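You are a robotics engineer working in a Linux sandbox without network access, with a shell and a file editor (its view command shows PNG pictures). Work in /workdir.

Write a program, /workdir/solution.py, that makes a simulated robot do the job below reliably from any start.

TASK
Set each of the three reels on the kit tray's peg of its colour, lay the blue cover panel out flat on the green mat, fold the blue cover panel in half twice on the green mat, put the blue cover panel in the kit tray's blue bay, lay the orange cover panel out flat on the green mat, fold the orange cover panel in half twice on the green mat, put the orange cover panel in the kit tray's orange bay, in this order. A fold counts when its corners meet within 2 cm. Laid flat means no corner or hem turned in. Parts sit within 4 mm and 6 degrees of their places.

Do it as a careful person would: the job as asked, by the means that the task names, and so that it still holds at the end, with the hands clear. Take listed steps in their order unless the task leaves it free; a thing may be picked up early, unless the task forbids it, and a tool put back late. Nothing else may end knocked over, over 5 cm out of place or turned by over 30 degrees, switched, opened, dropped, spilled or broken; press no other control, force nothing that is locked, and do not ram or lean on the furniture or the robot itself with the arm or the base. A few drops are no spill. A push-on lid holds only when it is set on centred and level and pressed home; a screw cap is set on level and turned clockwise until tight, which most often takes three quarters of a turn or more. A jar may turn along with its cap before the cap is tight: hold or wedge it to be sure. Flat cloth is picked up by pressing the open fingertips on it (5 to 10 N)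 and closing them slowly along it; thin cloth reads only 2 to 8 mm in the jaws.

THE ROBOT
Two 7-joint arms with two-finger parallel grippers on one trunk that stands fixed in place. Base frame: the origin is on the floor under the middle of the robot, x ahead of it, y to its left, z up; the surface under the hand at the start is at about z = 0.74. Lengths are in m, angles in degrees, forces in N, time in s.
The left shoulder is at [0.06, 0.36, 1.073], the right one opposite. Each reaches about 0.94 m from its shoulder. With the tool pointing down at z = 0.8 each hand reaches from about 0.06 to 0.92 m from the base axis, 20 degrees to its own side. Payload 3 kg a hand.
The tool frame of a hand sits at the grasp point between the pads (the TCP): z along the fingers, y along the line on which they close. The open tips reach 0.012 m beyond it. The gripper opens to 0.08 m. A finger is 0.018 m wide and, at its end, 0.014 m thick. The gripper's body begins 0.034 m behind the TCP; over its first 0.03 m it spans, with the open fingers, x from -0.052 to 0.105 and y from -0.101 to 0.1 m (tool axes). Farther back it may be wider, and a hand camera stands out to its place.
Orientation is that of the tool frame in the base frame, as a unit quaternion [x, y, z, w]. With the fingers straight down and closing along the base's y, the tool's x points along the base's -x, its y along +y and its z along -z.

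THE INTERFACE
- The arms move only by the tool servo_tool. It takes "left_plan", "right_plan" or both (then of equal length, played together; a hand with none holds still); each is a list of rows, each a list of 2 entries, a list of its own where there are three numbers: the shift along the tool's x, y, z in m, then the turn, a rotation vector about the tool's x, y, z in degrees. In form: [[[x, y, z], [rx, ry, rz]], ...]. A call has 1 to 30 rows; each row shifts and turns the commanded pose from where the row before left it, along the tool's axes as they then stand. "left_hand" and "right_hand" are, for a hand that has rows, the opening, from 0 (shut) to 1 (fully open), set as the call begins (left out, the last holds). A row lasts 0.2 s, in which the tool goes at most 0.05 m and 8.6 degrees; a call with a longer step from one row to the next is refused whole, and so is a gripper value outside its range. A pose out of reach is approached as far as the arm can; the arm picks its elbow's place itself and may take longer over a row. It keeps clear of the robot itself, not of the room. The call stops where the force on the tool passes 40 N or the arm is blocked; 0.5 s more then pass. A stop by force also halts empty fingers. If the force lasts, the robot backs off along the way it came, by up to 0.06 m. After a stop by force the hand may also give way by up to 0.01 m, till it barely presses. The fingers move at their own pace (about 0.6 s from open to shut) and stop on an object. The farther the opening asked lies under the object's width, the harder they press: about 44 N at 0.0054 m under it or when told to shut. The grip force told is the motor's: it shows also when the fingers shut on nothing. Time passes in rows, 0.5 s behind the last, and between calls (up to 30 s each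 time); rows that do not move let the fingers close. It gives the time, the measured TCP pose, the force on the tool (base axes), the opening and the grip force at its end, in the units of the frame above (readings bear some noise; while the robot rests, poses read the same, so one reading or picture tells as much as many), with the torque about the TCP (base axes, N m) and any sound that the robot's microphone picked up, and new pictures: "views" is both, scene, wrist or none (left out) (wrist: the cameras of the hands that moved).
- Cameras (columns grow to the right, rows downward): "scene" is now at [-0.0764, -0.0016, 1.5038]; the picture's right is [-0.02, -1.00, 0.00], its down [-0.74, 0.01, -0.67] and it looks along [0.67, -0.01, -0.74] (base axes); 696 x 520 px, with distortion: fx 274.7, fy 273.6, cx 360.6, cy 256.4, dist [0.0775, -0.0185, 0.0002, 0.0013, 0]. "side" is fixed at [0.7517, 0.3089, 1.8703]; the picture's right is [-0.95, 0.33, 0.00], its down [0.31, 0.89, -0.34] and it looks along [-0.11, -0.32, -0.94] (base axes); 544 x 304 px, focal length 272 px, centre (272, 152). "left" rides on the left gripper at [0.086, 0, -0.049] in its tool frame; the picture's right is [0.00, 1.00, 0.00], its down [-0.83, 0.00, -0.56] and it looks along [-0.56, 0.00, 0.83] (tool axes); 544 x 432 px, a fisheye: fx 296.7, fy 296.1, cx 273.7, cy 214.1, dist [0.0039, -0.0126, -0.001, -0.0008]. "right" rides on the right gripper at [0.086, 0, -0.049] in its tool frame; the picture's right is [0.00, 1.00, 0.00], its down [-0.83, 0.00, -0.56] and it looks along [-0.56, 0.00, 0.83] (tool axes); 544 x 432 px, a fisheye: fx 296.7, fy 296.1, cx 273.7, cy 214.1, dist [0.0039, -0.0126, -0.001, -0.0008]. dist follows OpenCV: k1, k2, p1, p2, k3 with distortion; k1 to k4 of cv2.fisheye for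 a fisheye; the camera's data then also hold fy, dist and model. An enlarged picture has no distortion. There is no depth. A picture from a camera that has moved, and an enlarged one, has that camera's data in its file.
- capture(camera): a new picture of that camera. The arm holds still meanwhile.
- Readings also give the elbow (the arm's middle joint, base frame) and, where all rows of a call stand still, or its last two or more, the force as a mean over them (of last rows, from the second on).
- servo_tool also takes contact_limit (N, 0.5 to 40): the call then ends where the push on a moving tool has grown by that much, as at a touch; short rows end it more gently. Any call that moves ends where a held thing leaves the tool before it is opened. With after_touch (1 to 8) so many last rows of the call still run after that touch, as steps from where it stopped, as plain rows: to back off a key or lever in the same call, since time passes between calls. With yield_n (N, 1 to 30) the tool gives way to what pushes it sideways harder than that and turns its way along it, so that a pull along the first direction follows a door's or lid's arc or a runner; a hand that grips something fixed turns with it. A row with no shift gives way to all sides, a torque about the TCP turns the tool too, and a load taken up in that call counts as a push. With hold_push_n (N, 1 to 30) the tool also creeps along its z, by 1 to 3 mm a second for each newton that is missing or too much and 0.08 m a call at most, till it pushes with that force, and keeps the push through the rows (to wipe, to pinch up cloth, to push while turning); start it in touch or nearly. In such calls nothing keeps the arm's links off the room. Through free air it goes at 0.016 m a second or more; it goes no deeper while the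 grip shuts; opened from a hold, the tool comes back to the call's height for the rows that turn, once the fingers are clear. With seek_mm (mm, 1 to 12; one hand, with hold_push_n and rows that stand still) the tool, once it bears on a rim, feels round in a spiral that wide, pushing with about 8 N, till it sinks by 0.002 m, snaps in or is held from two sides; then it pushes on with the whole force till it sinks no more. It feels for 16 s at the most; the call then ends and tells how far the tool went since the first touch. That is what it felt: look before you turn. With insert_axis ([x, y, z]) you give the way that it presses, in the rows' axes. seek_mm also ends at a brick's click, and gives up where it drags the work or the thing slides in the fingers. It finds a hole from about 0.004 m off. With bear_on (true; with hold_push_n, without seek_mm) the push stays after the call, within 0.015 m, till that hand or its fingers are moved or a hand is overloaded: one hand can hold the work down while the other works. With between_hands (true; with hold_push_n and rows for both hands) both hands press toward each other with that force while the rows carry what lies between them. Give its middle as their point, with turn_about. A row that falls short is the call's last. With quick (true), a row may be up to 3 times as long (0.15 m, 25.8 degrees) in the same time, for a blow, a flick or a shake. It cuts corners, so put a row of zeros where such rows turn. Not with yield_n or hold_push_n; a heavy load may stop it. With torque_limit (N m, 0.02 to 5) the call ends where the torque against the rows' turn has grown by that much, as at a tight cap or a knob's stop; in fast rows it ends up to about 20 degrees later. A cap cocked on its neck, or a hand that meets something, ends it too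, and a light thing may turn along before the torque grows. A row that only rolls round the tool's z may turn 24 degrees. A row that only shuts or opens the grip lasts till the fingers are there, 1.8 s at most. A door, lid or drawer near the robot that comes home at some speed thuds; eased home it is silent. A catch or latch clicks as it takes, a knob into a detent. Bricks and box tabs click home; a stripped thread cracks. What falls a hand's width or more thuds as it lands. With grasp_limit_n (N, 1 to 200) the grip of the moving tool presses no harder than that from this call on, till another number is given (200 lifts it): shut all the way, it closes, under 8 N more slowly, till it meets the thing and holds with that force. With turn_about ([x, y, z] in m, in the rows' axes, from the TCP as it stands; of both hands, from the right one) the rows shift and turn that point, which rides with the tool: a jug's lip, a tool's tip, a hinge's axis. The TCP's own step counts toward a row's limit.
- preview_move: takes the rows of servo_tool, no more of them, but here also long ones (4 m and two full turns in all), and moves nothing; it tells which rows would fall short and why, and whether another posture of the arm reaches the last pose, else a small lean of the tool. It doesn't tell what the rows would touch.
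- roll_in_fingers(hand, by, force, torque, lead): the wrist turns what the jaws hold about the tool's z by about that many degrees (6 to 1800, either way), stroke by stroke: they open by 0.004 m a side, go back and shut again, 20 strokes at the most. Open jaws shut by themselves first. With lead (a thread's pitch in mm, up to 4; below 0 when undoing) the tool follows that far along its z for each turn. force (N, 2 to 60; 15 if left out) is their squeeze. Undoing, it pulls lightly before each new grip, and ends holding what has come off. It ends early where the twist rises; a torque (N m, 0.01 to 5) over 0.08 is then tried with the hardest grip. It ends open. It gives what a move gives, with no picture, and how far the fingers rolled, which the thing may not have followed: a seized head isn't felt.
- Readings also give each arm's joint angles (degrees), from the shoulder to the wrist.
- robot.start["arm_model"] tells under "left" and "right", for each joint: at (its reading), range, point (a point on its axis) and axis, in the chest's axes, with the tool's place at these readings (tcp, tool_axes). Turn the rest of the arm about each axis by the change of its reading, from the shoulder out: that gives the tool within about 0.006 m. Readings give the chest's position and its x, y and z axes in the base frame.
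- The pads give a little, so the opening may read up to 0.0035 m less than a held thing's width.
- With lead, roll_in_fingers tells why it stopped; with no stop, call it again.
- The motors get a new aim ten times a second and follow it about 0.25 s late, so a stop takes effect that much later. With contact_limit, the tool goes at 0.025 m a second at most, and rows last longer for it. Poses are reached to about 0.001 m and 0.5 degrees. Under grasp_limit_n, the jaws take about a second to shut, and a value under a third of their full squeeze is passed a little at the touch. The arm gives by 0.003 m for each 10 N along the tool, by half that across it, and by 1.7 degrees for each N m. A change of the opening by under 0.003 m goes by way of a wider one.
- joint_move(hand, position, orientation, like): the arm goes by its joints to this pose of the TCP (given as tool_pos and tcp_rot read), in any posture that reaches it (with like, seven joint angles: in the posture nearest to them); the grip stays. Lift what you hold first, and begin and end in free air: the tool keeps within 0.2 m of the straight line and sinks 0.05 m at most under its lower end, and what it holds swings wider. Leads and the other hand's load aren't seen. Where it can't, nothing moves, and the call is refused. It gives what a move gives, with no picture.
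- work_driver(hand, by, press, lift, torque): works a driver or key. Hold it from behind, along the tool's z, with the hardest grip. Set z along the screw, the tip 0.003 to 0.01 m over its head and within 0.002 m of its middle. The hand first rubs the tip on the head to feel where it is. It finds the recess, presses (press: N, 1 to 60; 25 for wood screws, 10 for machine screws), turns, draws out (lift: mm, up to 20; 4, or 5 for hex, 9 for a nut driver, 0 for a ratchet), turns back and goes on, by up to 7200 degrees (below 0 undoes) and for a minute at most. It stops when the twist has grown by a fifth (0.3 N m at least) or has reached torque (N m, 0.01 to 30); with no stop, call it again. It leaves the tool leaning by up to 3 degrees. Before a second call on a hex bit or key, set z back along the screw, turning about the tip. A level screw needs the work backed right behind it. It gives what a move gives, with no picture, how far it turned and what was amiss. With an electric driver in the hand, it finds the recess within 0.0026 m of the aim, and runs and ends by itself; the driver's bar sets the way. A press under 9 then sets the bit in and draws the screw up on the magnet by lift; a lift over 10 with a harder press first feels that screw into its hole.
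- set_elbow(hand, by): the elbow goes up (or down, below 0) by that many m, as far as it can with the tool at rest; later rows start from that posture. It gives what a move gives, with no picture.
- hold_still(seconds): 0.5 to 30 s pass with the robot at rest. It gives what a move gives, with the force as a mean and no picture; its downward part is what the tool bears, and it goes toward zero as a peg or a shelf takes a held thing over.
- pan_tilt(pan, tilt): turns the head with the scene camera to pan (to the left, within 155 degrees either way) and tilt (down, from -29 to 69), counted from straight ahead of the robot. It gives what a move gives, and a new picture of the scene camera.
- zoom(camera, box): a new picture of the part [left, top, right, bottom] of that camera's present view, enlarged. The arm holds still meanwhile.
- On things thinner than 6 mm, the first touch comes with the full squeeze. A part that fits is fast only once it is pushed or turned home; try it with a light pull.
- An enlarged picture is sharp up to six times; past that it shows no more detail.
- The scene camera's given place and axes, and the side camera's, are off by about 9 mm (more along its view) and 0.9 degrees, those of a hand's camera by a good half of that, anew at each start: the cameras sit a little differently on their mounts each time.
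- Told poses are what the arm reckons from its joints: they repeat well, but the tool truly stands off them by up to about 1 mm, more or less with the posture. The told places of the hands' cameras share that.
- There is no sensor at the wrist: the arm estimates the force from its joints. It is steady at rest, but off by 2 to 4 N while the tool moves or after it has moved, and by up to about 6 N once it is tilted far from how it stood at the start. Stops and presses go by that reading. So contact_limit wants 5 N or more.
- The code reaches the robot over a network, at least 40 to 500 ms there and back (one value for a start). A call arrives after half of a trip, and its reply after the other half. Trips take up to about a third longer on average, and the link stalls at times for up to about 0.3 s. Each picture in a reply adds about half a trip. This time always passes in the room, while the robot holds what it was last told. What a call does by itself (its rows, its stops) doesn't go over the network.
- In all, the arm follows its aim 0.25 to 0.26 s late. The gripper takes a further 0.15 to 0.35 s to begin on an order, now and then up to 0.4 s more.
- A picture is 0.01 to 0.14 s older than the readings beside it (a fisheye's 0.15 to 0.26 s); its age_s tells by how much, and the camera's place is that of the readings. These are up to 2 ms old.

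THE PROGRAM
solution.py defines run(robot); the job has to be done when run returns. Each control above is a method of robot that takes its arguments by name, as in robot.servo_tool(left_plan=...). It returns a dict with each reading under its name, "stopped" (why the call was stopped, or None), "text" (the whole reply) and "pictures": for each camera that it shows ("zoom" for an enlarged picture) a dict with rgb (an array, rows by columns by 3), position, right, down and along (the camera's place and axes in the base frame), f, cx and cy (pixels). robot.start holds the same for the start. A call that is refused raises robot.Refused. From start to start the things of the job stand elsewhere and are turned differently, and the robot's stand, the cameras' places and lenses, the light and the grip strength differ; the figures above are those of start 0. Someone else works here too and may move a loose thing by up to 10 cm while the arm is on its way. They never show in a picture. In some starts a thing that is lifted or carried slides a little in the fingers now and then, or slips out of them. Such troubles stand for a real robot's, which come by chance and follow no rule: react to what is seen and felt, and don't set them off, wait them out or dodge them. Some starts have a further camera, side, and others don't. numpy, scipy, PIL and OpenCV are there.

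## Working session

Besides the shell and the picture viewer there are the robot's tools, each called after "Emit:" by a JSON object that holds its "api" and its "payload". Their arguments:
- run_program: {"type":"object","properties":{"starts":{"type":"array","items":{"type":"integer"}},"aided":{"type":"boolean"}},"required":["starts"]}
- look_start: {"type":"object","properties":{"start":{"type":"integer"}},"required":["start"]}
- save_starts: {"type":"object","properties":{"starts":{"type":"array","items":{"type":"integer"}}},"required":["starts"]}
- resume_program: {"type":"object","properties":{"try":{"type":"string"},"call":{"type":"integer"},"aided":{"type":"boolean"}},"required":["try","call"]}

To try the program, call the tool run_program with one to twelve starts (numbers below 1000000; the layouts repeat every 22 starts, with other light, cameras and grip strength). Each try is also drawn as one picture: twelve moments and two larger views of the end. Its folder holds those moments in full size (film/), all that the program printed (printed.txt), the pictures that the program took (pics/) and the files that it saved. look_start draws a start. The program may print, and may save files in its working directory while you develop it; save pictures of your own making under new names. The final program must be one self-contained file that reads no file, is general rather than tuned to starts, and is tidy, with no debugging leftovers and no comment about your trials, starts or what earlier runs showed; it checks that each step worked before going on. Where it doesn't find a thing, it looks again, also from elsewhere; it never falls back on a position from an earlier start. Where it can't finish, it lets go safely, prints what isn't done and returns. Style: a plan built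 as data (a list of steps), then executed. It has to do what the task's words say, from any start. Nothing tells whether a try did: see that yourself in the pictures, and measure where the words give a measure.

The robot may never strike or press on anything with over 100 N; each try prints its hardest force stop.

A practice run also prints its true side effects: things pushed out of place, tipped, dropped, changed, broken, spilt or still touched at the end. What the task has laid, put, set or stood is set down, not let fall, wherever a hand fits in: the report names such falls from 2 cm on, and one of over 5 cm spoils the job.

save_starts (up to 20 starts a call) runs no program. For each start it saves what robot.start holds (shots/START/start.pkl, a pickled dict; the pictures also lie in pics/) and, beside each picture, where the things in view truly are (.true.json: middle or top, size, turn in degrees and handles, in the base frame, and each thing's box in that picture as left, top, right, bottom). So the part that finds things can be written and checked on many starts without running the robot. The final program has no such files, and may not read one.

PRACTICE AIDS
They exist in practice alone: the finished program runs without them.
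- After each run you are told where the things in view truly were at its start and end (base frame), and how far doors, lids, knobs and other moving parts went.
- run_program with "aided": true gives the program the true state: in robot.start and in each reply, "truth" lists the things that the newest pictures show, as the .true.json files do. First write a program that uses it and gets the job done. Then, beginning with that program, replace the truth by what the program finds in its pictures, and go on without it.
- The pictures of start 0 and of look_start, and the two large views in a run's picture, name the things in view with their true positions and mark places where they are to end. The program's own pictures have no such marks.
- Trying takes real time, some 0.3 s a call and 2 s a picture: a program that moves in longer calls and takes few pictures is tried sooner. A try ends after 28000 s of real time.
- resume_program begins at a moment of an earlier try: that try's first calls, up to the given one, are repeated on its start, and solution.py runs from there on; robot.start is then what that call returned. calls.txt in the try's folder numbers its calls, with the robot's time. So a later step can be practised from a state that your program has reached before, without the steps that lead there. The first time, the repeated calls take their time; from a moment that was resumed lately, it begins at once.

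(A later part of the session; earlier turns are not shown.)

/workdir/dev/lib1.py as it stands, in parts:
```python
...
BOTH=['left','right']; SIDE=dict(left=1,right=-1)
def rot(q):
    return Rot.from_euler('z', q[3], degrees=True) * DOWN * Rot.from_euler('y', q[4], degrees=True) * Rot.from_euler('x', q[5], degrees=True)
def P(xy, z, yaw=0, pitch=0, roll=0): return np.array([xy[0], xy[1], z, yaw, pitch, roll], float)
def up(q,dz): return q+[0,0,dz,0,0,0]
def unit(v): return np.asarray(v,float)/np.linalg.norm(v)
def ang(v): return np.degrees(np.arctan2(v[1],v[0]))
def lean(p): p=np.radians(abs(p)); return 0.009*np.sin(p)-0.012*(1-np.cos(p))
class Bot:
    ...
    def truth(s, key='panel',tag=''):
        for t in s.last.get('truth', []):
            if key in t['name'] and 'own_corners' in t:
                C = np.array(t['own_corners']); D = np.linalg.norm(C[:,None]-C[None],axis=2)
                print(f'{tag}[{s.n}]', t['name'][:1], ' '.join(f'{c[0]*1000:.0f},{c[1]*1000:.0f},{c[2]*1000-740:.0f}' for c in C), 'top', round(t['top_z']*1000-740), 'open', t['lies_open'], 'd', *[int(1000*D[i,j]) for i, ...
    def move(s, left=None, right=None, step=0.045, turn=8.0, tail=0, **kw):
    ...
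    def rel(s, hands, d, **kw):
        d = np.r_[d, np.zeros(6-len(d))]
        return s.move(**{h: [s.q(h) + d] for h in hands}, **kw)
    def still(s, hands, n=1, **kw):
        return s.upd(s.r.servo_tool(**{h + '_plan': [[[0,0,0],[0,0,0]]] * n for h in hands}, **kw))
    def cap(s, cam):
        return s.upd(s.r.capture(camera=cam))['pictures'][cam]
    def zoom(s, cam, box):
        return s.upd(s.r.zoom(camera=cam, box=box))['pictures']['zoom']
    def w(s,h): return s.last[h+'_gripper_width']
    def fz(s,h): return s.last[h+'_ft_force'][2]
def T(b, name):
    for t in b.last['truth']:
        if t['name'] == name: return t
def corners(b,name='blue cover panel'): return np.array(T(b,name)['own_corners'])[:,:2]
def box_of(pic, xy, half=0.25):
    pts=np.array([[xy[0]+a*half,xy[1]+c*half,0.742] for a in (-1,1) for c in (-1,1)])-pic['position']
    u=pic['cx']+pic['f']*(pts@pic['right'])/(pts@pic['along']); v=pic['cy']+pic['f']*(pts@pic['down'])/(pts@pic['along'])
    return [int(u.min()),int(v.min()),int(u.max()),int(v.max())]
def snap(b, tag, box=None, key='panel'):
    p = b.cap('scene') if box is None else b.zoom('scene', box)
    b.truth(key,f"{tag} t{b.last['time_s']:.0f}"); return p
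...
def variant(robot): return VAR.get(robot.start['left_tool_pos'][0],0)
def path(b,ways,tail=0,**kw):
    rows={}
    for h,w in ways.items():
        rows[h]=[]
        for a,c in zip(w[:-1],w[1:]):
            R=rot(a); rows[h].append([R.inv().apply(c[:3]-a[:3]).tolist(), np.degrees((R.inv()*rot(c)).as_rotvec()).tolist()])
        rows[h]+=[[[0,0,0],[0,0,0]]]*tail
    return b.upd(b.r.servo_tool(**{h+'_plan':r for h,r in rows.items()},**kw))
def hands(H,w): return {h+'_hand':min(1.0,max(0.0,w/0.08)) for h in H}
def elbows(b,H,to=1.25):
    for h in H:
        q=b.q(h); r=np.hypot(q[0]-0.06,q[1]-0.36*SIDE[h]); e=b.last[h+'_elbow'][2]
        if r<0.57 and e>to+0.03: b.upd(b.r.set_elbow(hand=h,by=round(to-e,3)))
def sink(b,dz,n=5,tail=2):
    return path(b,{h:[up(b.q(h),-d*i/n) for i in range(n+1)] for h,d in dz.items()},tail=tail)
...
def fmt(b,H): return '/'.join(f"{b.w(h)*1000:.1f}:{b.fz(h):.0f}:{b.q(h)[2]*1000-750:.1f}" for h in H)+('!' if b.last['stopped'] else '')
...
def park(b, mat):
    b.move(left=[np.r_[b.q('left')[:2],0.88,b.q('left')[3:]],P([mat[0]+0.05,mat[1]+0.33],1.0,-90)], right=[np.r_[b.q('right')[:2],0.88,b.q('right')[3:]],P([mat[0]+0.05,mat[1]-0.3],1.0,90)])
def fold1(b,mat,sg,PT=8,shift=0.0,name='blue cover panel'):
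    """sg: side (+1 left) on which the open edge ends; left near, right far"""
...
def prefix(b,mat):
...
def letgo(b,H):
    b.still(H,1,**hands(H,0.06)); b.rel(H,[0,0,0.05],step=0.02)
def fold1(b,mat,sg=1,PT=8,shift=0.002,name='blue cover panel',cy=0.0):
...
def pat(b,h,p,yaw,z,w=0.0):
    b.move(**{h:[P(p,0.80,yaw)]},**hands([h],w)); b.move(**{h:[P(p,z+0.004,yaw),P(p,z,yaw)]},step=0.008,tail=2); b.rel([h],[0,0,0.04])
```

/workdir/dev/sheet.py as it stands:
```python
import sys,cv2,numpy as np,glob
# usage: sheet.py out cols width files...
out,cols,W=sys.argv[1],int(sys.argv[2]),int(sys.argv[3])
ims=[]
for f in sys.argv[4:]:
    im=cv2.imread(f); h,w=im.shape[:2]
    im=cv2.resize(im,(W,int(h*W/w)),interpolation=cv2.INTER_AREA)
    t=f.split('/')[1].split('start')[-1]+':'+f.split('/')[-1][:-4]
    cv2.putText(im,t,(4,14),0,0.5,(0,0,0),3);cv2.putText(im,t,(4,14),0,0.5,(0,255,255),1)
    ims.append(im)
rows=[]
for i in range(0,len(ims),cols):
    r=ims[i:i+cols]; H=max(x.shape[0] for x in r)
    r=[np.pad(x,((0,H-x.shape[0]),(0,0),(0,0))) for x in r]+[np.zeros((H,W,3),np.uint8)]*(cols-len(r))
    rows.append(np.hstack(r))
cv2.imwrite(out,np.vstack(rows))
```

```bash
cd /workdir; for r in 032 033; do for s in 18 40 62 84 106 128; do echo == $r $s; cat runs/${r}_start$s/printed.txt | grep -v variant | tail -n +2| cut -c1-150; done; done; python3 dev/sheet.py dev/s.png 4 380 runs/034_start40/pics/0[4-9]*.png
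```

```text
== 032 18
PINCH 55.1:8:7.0/55.1:7:6.4 1.9:8:6.9/2.2:7:6.2 1.9:8:6.9/1.9:7:6.2 elb [0.07, 1.17] [-0.29, 1.23] [34]
held[36] b 354,5,2 363,-4,2 645,-17,2 635,-18,6 top 22 open 0.49 d 12 282 10 281 291 272
fold1 t77[40] b 353,2,3 363,-5,2 644,-16,2 634,-18,6 top 25 open 0.5 d 12 281 10 281 291 271
bottom sticks out -0.0019
PINCH 55.4:7:7.1/55.4:8:6.9 27.3:6:7.0/27.3:8:6.9 2.4:9:7.5/12.2:9:7.0 2.4:8:7.5/3.0:8:6.9 elb [0.17, 1.28] [-0.49, 1.24] [50]
lifted[52] b 473,-29,11 472,-28,2 510,-10,4 514,-13,18 top 148 open 0.13 d 9 42 14 44 42 47
fold2 t106[57] b 538,-27,3 531,-32,2 555,-1,2 546,-3,5 top 32 open 0.27 d 8 39 9 25 31 32
== 032 40
PINCH 55.0:6:6.3/54.9:6:6.3 1.9:2:6.4/1.9:8:6.2 1.8:1:6.6/1.9:3:6.3! elb [0.25, 1.26] [-0.27, 1.24] [34]
held[36] b 352,1,3 363,-6,2 645,-17,2 634,-16,5 top 24 open 0.49 d 13 282 11 282 293 271
fold1 t76[40] b 352,0,3 363,-6,2 644,-16,2 633,-15,5 top 27 open 0.51 d 12 281 11 281 292 270
bottom sticks out -0.003
PINCH 54.8:8:7.1/55.0:7:6.7 28.1:7:7.2/27.4:8:6.6 2.2:8:7.2/3.6:7:6.8 1.9:7:7.2/2.4:6:6.9 elb [0.41, 1.17] [-0.49, 1.24] [50]
lifted[52] b 479,-14,5 478,-24,2 531,-17,17 535,-35,17 top 149 open 0.12 d 10 55 18 61 53 59
fold2 t105[57] b 555,-13,2 561,-21,2 565,-10,3 568,-25,5 top 32 open 0.26 d 10 11 15 17 10 8
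== 032 62
PINCH 55.1:9:6.8/55.1:6:6.0 1.9:6:6.8/2.3:8:6.1 1.9:6:6.8/1.9:7:6.1 elb [0.07, 1.17] [-0.29, 1.24] [34]
held[36] b 352,4,2 359,-7,2 641,-15,2 633,-17,6 top 22 open 0.49 d 13 282 9 281 289 274
fold1 t74[40] b 347,-7,3 357,-14,2 638,-16,2 629,-14,6 top 20 open 0.51 d 12 281 10 282 291 272
bottom sticks out -0.0043
PINCH 55.1:7:7.8/55.1:7:6.8 27.7:6:7.7/27.7:9:6.7 1.9:6:7.8/3.4:7:7.1 1.5:5:7.8/2.7:14:6.9 elb [0.1, 1.25] [-0.49, 1.24] [50]
lifted[52] b 477,-17,5 411,-91,2 553,-50,2 516,-30,13 top 147 open 0.2 d 99 147 43 41 82 121
fold2 t102[57] b 537,-18,3 468,-121,2 555,-55,3 557,-32,3 top 46 open 0.28 d 123 109 23 24 41 125
== 032 84
PINCH 54.9:7:6.6/55.2:9:7.1 2.1:7:6.4/2.1:8:7.2 1.8:6:6.4/2.1:8:7.2 elb [0.07, 1.17] [-0.28, 1.24] [33]
held[35] b 353,4,3 363,-4,2 645,-16,2 634,-20,6 top 21 open 0.5 d 12 282 12 282 292 271
fold1 t77[39] b 350,3,2 363,-4,2 644,-15,2 631,-13,5 top 24 open 0.51 d 14 281 13 281 294 268
bottom sticks out -0.0039
PINCH 55.2:7:6.9/55.5:8:7.0 27.9:4:7.0/27.6:6:6.9 6.3:6:7.0/9.3:5:7.2 2.1:6:7.0/2.4:10:8.1 elb [0.19, 1.28] [-0.49, 1.24] [48]
lifted[50] b 449,-13,15 449,-10,12 528,-8,9 525,-22,22 top 148 open 0.2 d 4 79 19 76 79 77
fold2 t105[55] b 543,-24,7 544,-27,9 567,3,11 555,-10,16 top 38 open 0.26 d 3 37 18 20 36 21
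== 032 106
PINCH 55.0:6:6.6/55.0:6:6.6 2.0:6:6.8/2.2:5:6.6 1.7:5:6.8/2.0:5:6.6 elb [0.07, 1.17] [-0.29, 1.23] [33]
held[35] b 355,4,3 363,-5,2 645,-18,2 636,-19,3 top 23 open 0.48 d 12 282 9 281 290 273
fold1 t87[39] b 358,-1,4 366,-9,3 648,-20,2 640,-22,3 top 25 open 0.51 d 11 282 8 282 290 274
bottom sticks out -0.0025
PINCH 55.3:7:7.2/54.6:8:7.0 27.4:5:7.3/27.6:7:6.9 2.3:6:7.6/7.3:7:7.2 2.3:6:7.6/7.3:7:7.2 elb [0.17, 1.27] [-0.49, 1.24] [48]
lifted[50] b 478,-15,10 481,-14,4 505,-13,2 518,-19,21 top 150 open 0.11 d 6 24 23 41 28 41
fold2 t123[55] b 550,-14,2 561,-17,2 563,-4,2 554,-14,4 top 29 open 0.27 d 11 13 13 4 16 7
== 032 128
PINCH 55.1:9:6.7/55.1:8:6.5 2.1:9:6.7/2.1:7:6.5 2.1:8:6.7/2.1:7:6.5 elb [0.07, 1.17] [-0.28, 1.24] [33]
held[35] b 344,-11,2 359,-13,2 641,-13,2 626,-16,5 top 26 open 0.48 d 15 282 15 282 297 267
fold1 t74[39] b 344,-12,3 359,-14,2 641,-13,2 627,-15,5 top 27 open 0.51 d 15 282 14 283 297 268
bottom sticks out 0.0001
PINCH 55.4:6:7.8/55.1:8:6.8 29.9:7:7.8/30.7:6:6.9 1.8:6:7.9/9.9:6:7.7 1.8:5:7.9/7.8:8:7.7 elb [0.16, 1.28] [-0.49, 1.24] [49]
lifted[51] b 472,-33,32 463,-21,7 501,-6,3 540,-40,22 top 159 open 0.16 d 29 41 55 69 49 80
fold2 t104[56] b 505,-52,2 556,-29,2 563,-1,2 553,-23,5 top 40 open 0.3 d 55 28 24 56 77 7
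== 033 18
held[36] b 355,3,2 348,-3,2 623,-42,2 633,-18,17 top 22 open 0.47 d 9 277 30 279 271 285
fold1 t73[40] b 355,3,2 348,-3,2 623,-42,2 633,-18,17 top 23 open 0.48 d 9 277 30 279 271 285
bottom sticks out -0.0158
PINCH 54.5:10:7.6/55.1:10:6.1 38.1:2:7.8/37.5:2:5.9! 8.6:4:9.2/1.9:3:5.9 8.6:4:9.2/1.6:3:5.9 elb [0.19, 1.28] [-0.5, 1.24] [50]
lifted[52] b 445,-4,52 467,-15,38 459,-6,37 491,5,42 top 177 open 0.09 d 28 12 34 47 20 31
held[54] b 500,4,2 517,-9,2 527,14,2 523,5,25 top 38 open 0.25 d 21 25 25 32 28 27
fold2 t104[58] b 500,4,2 520,-10,2 527,14,2 533,3,21 top 34 open 0.27 d 24 25 22 38 28 26
== 033 40
held[35] b 352,3,4 364,-6,2 644,-17,2 634,-17,5 top 22 open 0.49 d 15 280 10 282 292 270
fold1 t71[39] b 354,2,4 364,-6,3 645,-15,2 633,-12,4 top 27 open 0.5 d 12 281 12 279 291 269
bottom sticks out -0.005
PINCH 55.2:8:6.7/54.9:9:6.3 34.0:0:7.0/31.9:-1:6.0! 0.0:-0:7.0/0.0:5:6.1 0.0:-0:7.0/0.0:5:6.1 elb [0.41, 1.17] [-0.5, 1.24] [49]
lifted[51] b 361,3,4 366,-6,3 642,-13,2 640,-25,4 top 28 open 0.51 d 10 276 12 280 281 274
held[53] b 361,3,4 366,-6,3 642,-13,2 640,-25,4 top 28 open 0.51 d 10 276 12 280 281 274
fold2 t102[57] b 361,3,4 366,-6,3 642,-13,2 640,-25,4 top 28 open 0.51 d 10 276 12 280 281 274
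== 033 62
held[37] b 353,4,4 363,-4,3 644,-16,2 634,-20,7 top 21 open 0.49 d 12 281 11 282 291 271
fold1 t74[41] b 351,3,4 363,-4,3 643,-15,2 631,-13,6 top 24 open 0.51 d 13 280 12 280 292 268
bottom sticks out -0.0039
PINCH 55.1:8:7.0/54.7:8:6.9 27.0:6:7.2/27.7:7:6.8 2.3:7:7.4/2.7:7:6.8 2.3:7:7.4/2.3:5:6.9 elb [0.17, 1.28] [-0.49, 1.24] [52]
lifted[54] b 480,-12,30 480,-9,28 500,7,29 501,-5,41 top 170 open 0.11 d 3 25 17 24 27 25
held[56] b 544,-9,2 551,-15,2 555,3,2 548,-6,9 top 33 open 0.25 d 9 18 13 8 16 11
fold2 t107[60] b 544,-9,2 551,-15,2 554,4,2 550,-3,8 top 29 open 0.27 d 9 19 10 10 16 13
== 033 84
held[36] b 344,-12,2 362,-3,4 644,-16,2 626,-19,5 top 22 open 0.5 d 20 282 18 282 300 264
fold1 t76[40] b 344,-12,2 362,-4,4 643,-13,2 625,-15,4 top 27 open 0.53 d 19 281 18 281 299 263
bottom sticks out 0.0054
PINCH 55.2:0:7.6/54.9:1:6.1! 27.3:-0:7.8/26.7:-0:6.1 0.0:-1:7.8/2.1:0:6.3 0.0:-1:7.9/1.8:3:6.2 elb [0.17, 1.28] [-0.49, 1.24] [51]
lifted[53] b 428,-126,3 422,-123,2 595,-93,2 577,-95,3 top 168 open 0.19 d 6 175 18 152 170 157
held[55] b 556,-134,3 555,-131,2 591,-93,2 603,-93,24 top 37 open 0.24 d 3 52 25 65 53 65
fold2 t110[59] b 560,-140,3 555,-132,2 592,-92,2 608,-84,24 top 36 open 0.25 d 9 54 28 76 57 74
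== 033 106
held[37] b 352,4,3 363,-3,2 644,-16,2 634,-19,7 top 21 open 0.5 d 13 281 11 282 292 271
fold1 t90[41] b 351,3,3 362,-3,2 644,-16,2 632,-14,6 top 27 open 0.5 d 12 282 12 281 293 270
bottom sticks out -0.0034
PINCH 55.1:8:6.8/55.3:7:5.9 40.0:3:6.9/37.6:-0:6.2! 1.8:1:7.1/0.0:-0:6.0 1.6:1:7.1/0.0:-0:6.0 elb [0.17, 1.28] [-0.5, 1.24] [51]
lifted[53] b 490,65,68 365,-2,2 643,-13,2 455,-13,36 top 168 open 0.39 d 156 278 191 91 183 96
held[55] b 507,73,2 376,-18,18 643,-14,2 536,39,6 top 51 open 0.36 d 160 267 119 44 161 170
fold2 t129[59] b 507,73,2 375,-16,14 643,-13,2 536,40,6 top 51 open 0.37 d 159 268 119 44 160 170
== 033 128
held[35] b 353,1,3 364,-4,2 645,-16,2 634,-18,5 top 22 open 0.49 d 12 281 11 281 292 270
fold1 t75[39] b 352,0,3 363,-5,2 645,-15,2 633,-14,5 top 26 open 0.5 d 12 282 12 281 293 270
bottom sticks out -0.0025
PINCH 54.9:8:7.3/55.1:7:5.8 27.0:5:7.1/26.5:18:5.6 6.5:2:7.1/0.0:2:5.8! 2.6:2:7.2/0.0:3:5.7 elb [0.18, 1.28] [-0.49, 1.24] [49]
lifted[51] b 484,23,45 471,-4,35 485,24,40 490,17,62 top 175 open 0.16 d 31 31 23 19 5 39
held[53] b 500,30,2 515,20,6 546,19,2 535,3,21 top 45 open 0.23 d 18 31 27 48 47 30
fold2 t104[57] b 500,31,2 517,21,6 556,16,2 546,-1,19 top 38 open 0.26 d 20 39 26 58 57 38
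```

View /workdir/dev/s.png

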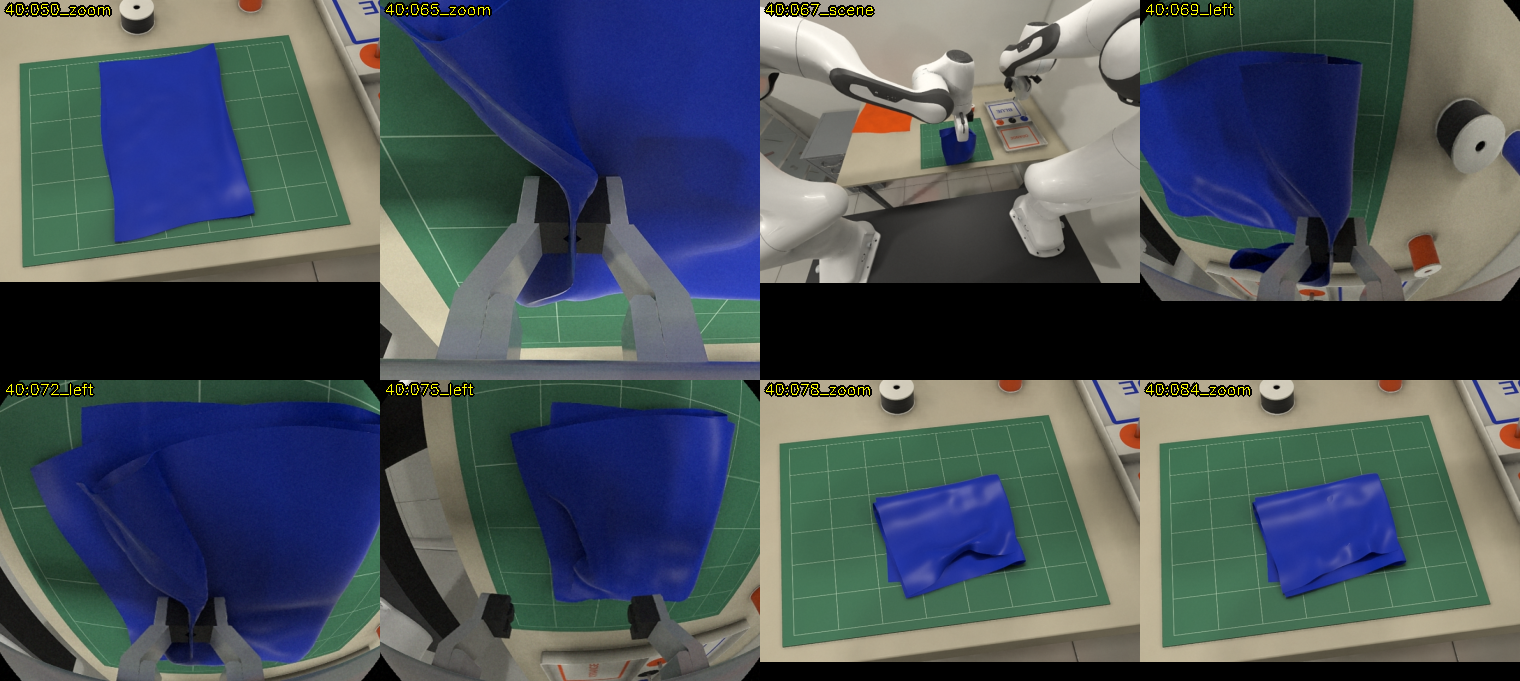

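```bash
cd /workdir; cat >> dev/lib1.py <<'EOF'
def R2(a): return Rot.from_euler('z',a,degrees=True).as_matrix()[:2,:2]
def seat(b,poses,w,pre=0.0023,f=8):
    H=list(poses)
    b.move(**{h:[up(q,0.05),up(q,0.02)] for h,q in poses.items()},**hands(H,w))
    elbows(b,H)
    b.move(**{h:[up(q,0.007),up(q,0.002)] for h,q in poses.items()})
    sink(b,{h:b.q(h)[2]-q[2]+pre+(f-8)*0.0003 for h,q in poses.items()})
    for i in range(2):
        if all(f-2.5<=b.fz(h)<=f+3 for h in H): break
        sink(b,{h:np.clip((f-b.fz(h))*0.0003,-0.001,0.002) for h in H},n=2)
def scoop(b,h,edge,n,yaw,depth=0.046,gap=0.009,roll=1.7,stage=0.009,z=0.7544,f=8,soft=0):
    H=[h]; w=depth+gap; sgn=np.sign(rot(P([0,0],0,yaw)).as_matrix()[:2,1]@n)
    q=lambda x: P(edge+n*(depth-x/2),z+(w/2+0.007)*np.sin(np.radians(roll)),yaw,0,-sgn*roll)
    seat(b,{h:q(w)},w,f=f)
    inner=lambda: (b.q(h)[:2]-edge)@n+b.w(h)/2
    note=lambda: f"{b.w(h)*1000:.1f}:{b.fz(h):.0f}:{(inner()-depth)*1000:.1f}"+('!' if b.last['stopped'] else '')
    log=[note(),f"M{np.dot(b.last[h+'_moment'][:2],[n[1],-n[0]]):.2f} r{b.q(h)[5]*-sgn:.1f}"]
    if soft:
        xs=np.linspace(w,0,16)
        for k in range(0,15,5):
            path(b,{h:[q(x) for x in xs[k:k+6]]},grasp_limit_n=soft,**hands(H,0)); log.append(note())
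    else:
        xs=np.linspace(w,0,int(round(w/stage))+1)
        for x0,x in zip(xs[:-1],xs[1:]):
            r=path(b,{h:[q(x0),q(x)]},tail=1,**hands(H,x)); log.append(note())
            if r['stopped'] and x>0: sink(b,{h:0.002},n=3)
    b.still(H,2,grasp_limit_n=200,**hands(H,0)); log.append(note())
    print('SCOOP',*log,f'[{b.n}]',flush=True)
EOF
cat > dev/e10.py <<'EOF'
BLUE='blue cover panel'
def zig(b,mat,box,name=BLUE,depth=0.046,off=0.082,**kw):
    h='right'
    C=corners(b,name); C=C[np.argsort(C[:,0])]; A=C[:2].mean(0); B=C[2:].mean(0); u=unit(B-A); a=ang(u); n=np.array([-u[1],u[0]])
    E=A+n*off+u*0.007
    b.move(right=[P(E+[0,-0.03],0.86,a+90)])
    scoop(b,h,E,u,a+90,depth=depth,**kw); b.zoom(h,[130,150,414,432]); b.truth(name,'scooped')
    go=lambda way,o=mat+[-0.08,-0.085]: b.move(right=[P(o+[x,off],0.754+z,90) for x,z in way],step=0.025)
    go([(0.01,0.06),(-0.03,0.2),(-0.06,0.26),(-0.02,0.215),(0.07,0.17),(0.19,0.075)]); b.cap(h); b.truth(name,'flipped')
    C=np.array(T(b,name)['own_corners']); K=C[np.argsort(C[:,2])[:2],:2].mean(0)+[0,-0.005]
    go([(0.14,0.10),(0.095,0.07),(0.06,0.025),(depth+0.007,0.012)],K)
    b.rel([h],[-0.028,0,0],step=0.01,**hands([h],0.06)); b.rel([h],[0,0,0.06]); b.cap(h); b.truth(name,'free')
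    pat(b,h,K+[0.03,off],90,0.756)
    park(b,mat); snap(b,'patted',box,name)
def carry(b,mat,how,name=BLUE,depth=0.046,**kw):
    h='right'; K=corners(b,name).mean(0); b.cap('scene'); bay=T(b,"kit tray's blue bay"); c=np.array(bay['top'][:2]); out=unit(c-np.array(T(b,'kit tray')['centre'][:2]))
    if how=='side':
        n=np.array([0,1.]); E=K+[0.07,-0.003]; yaw=180; L=0.17; m=np.array([-out[1],out[0]])
    else:
        n=np.array([-1.,0]); E=K+[0.135,0.08]; yaw=90; L=0.14; m=-out
    b.move(right=[P(E,0.86,yaw)])
    kw['roll']=kw.get('roll',1.7)+0.7
    scoop(b,h,E,n,yaw,depth=depth,**kw); b.zoom(h,[130,150,414,432]); b.truth(name,'scooped')
    g=b.q(h)[:2]; y2=yaw+(ang(m)-ang(n)+180)%360-180; F=L-depth; e=c-m*(L/2-depth-0.005)
    b.move(right=[P(g+n*0.02,0.80,yaw),P(g+n*0.07,0.96,yaw),P(e+m*(F+0.005),0.96,y2)],step=0.025)
    b.move(right=[P(e+m*F*s,0.764+F*z,y2) for s,z in ((1.05,1.26),(0.65,0.69),(0.12,0.17),(0,0))],step=0.02)
    b.rel([h],-m*0.02,step=0.01,**hands([h],0.045)); b.rel([h],[0,0,0.09]); b.cap(h); b.truth(name,'in bay')
def midline(b,mat,box,f,name=BLUE):
    C=corners(b,name); M=C.mean(0); S=M+[0,-0.018]; Q=M+[0,-0.152]
    b.move(left=[P(S+[0,0.04],0.87,-90,-8)],right=[P(Q-[0,0.04],0.87,90,-8)])
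    seat(b,dict(left=P(S,0.7540+lean(8),-90,-8),right=P(Q,0.756+lean(8),90,-8)),0.055,f=f); log=[fmt(b,BOTH)]
    b.still(BOTH,1,grasp_limit_n=12+f,**hands(BOTH,0)); log.append(fmt(b,BOTH))
    b.still(BOTH,2,grasp_limit_n=200,**hands(BOTH,0)); log.append(fmt(b,BOTH)); print(*log)
    b.zoom('left',[130,150,414,432]); b.truth(name,'pinched')
    d=0.067
    mv=lambda way: b.move(**{h:[P(mat+[-x,0.1+d*SIDE[h]],z,-90*SIDE[h],-8) for x,z in way] for h in BOTH},step=0.025)
    mv([(0,0.80),(0,0.885)]); b.cap('left'); b.truth(name,'lifted')
    mv([(-0.11,0.89),(-0.08,0.86),(0.03,0.778),(0.06,0.767)]); letgo(b,BOTH); park(b,mat); snap(b,'fold2',box,name)
def run(robot):
    V=variant(robot); print('variant',V)
    b = Bot(robot); mat=np.array(T(b,'green mat')['top'][:2]); BOX=box_of(robot.start['pictures']['scene'],mat,0.2)
    prefix(b,mat)
    b.cap('scene')
    if V<2:
        fold1(b,mat,cy=0.17); snap(b,'fold1',None,BLUE); midline(b,mat,BOX,[8,18][V]); return
    fold1(b,mat,-1)
    snap(b,'fold1',BOX,BLUE)
    kw=[{},dict(stage=0.0045,f=12,roll=1.2),dict(soft=3,f=15,roll=1.2)][V//2-1]
    zig(b,mat,BOX,**kw)
    carry(b,mat,['side','crease'][V%2],**kw)
EOF
cat dev/lib1.py dev/e10.py > solution.py; python3 -m py_compile solution.py
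```

```text
(no output)
```

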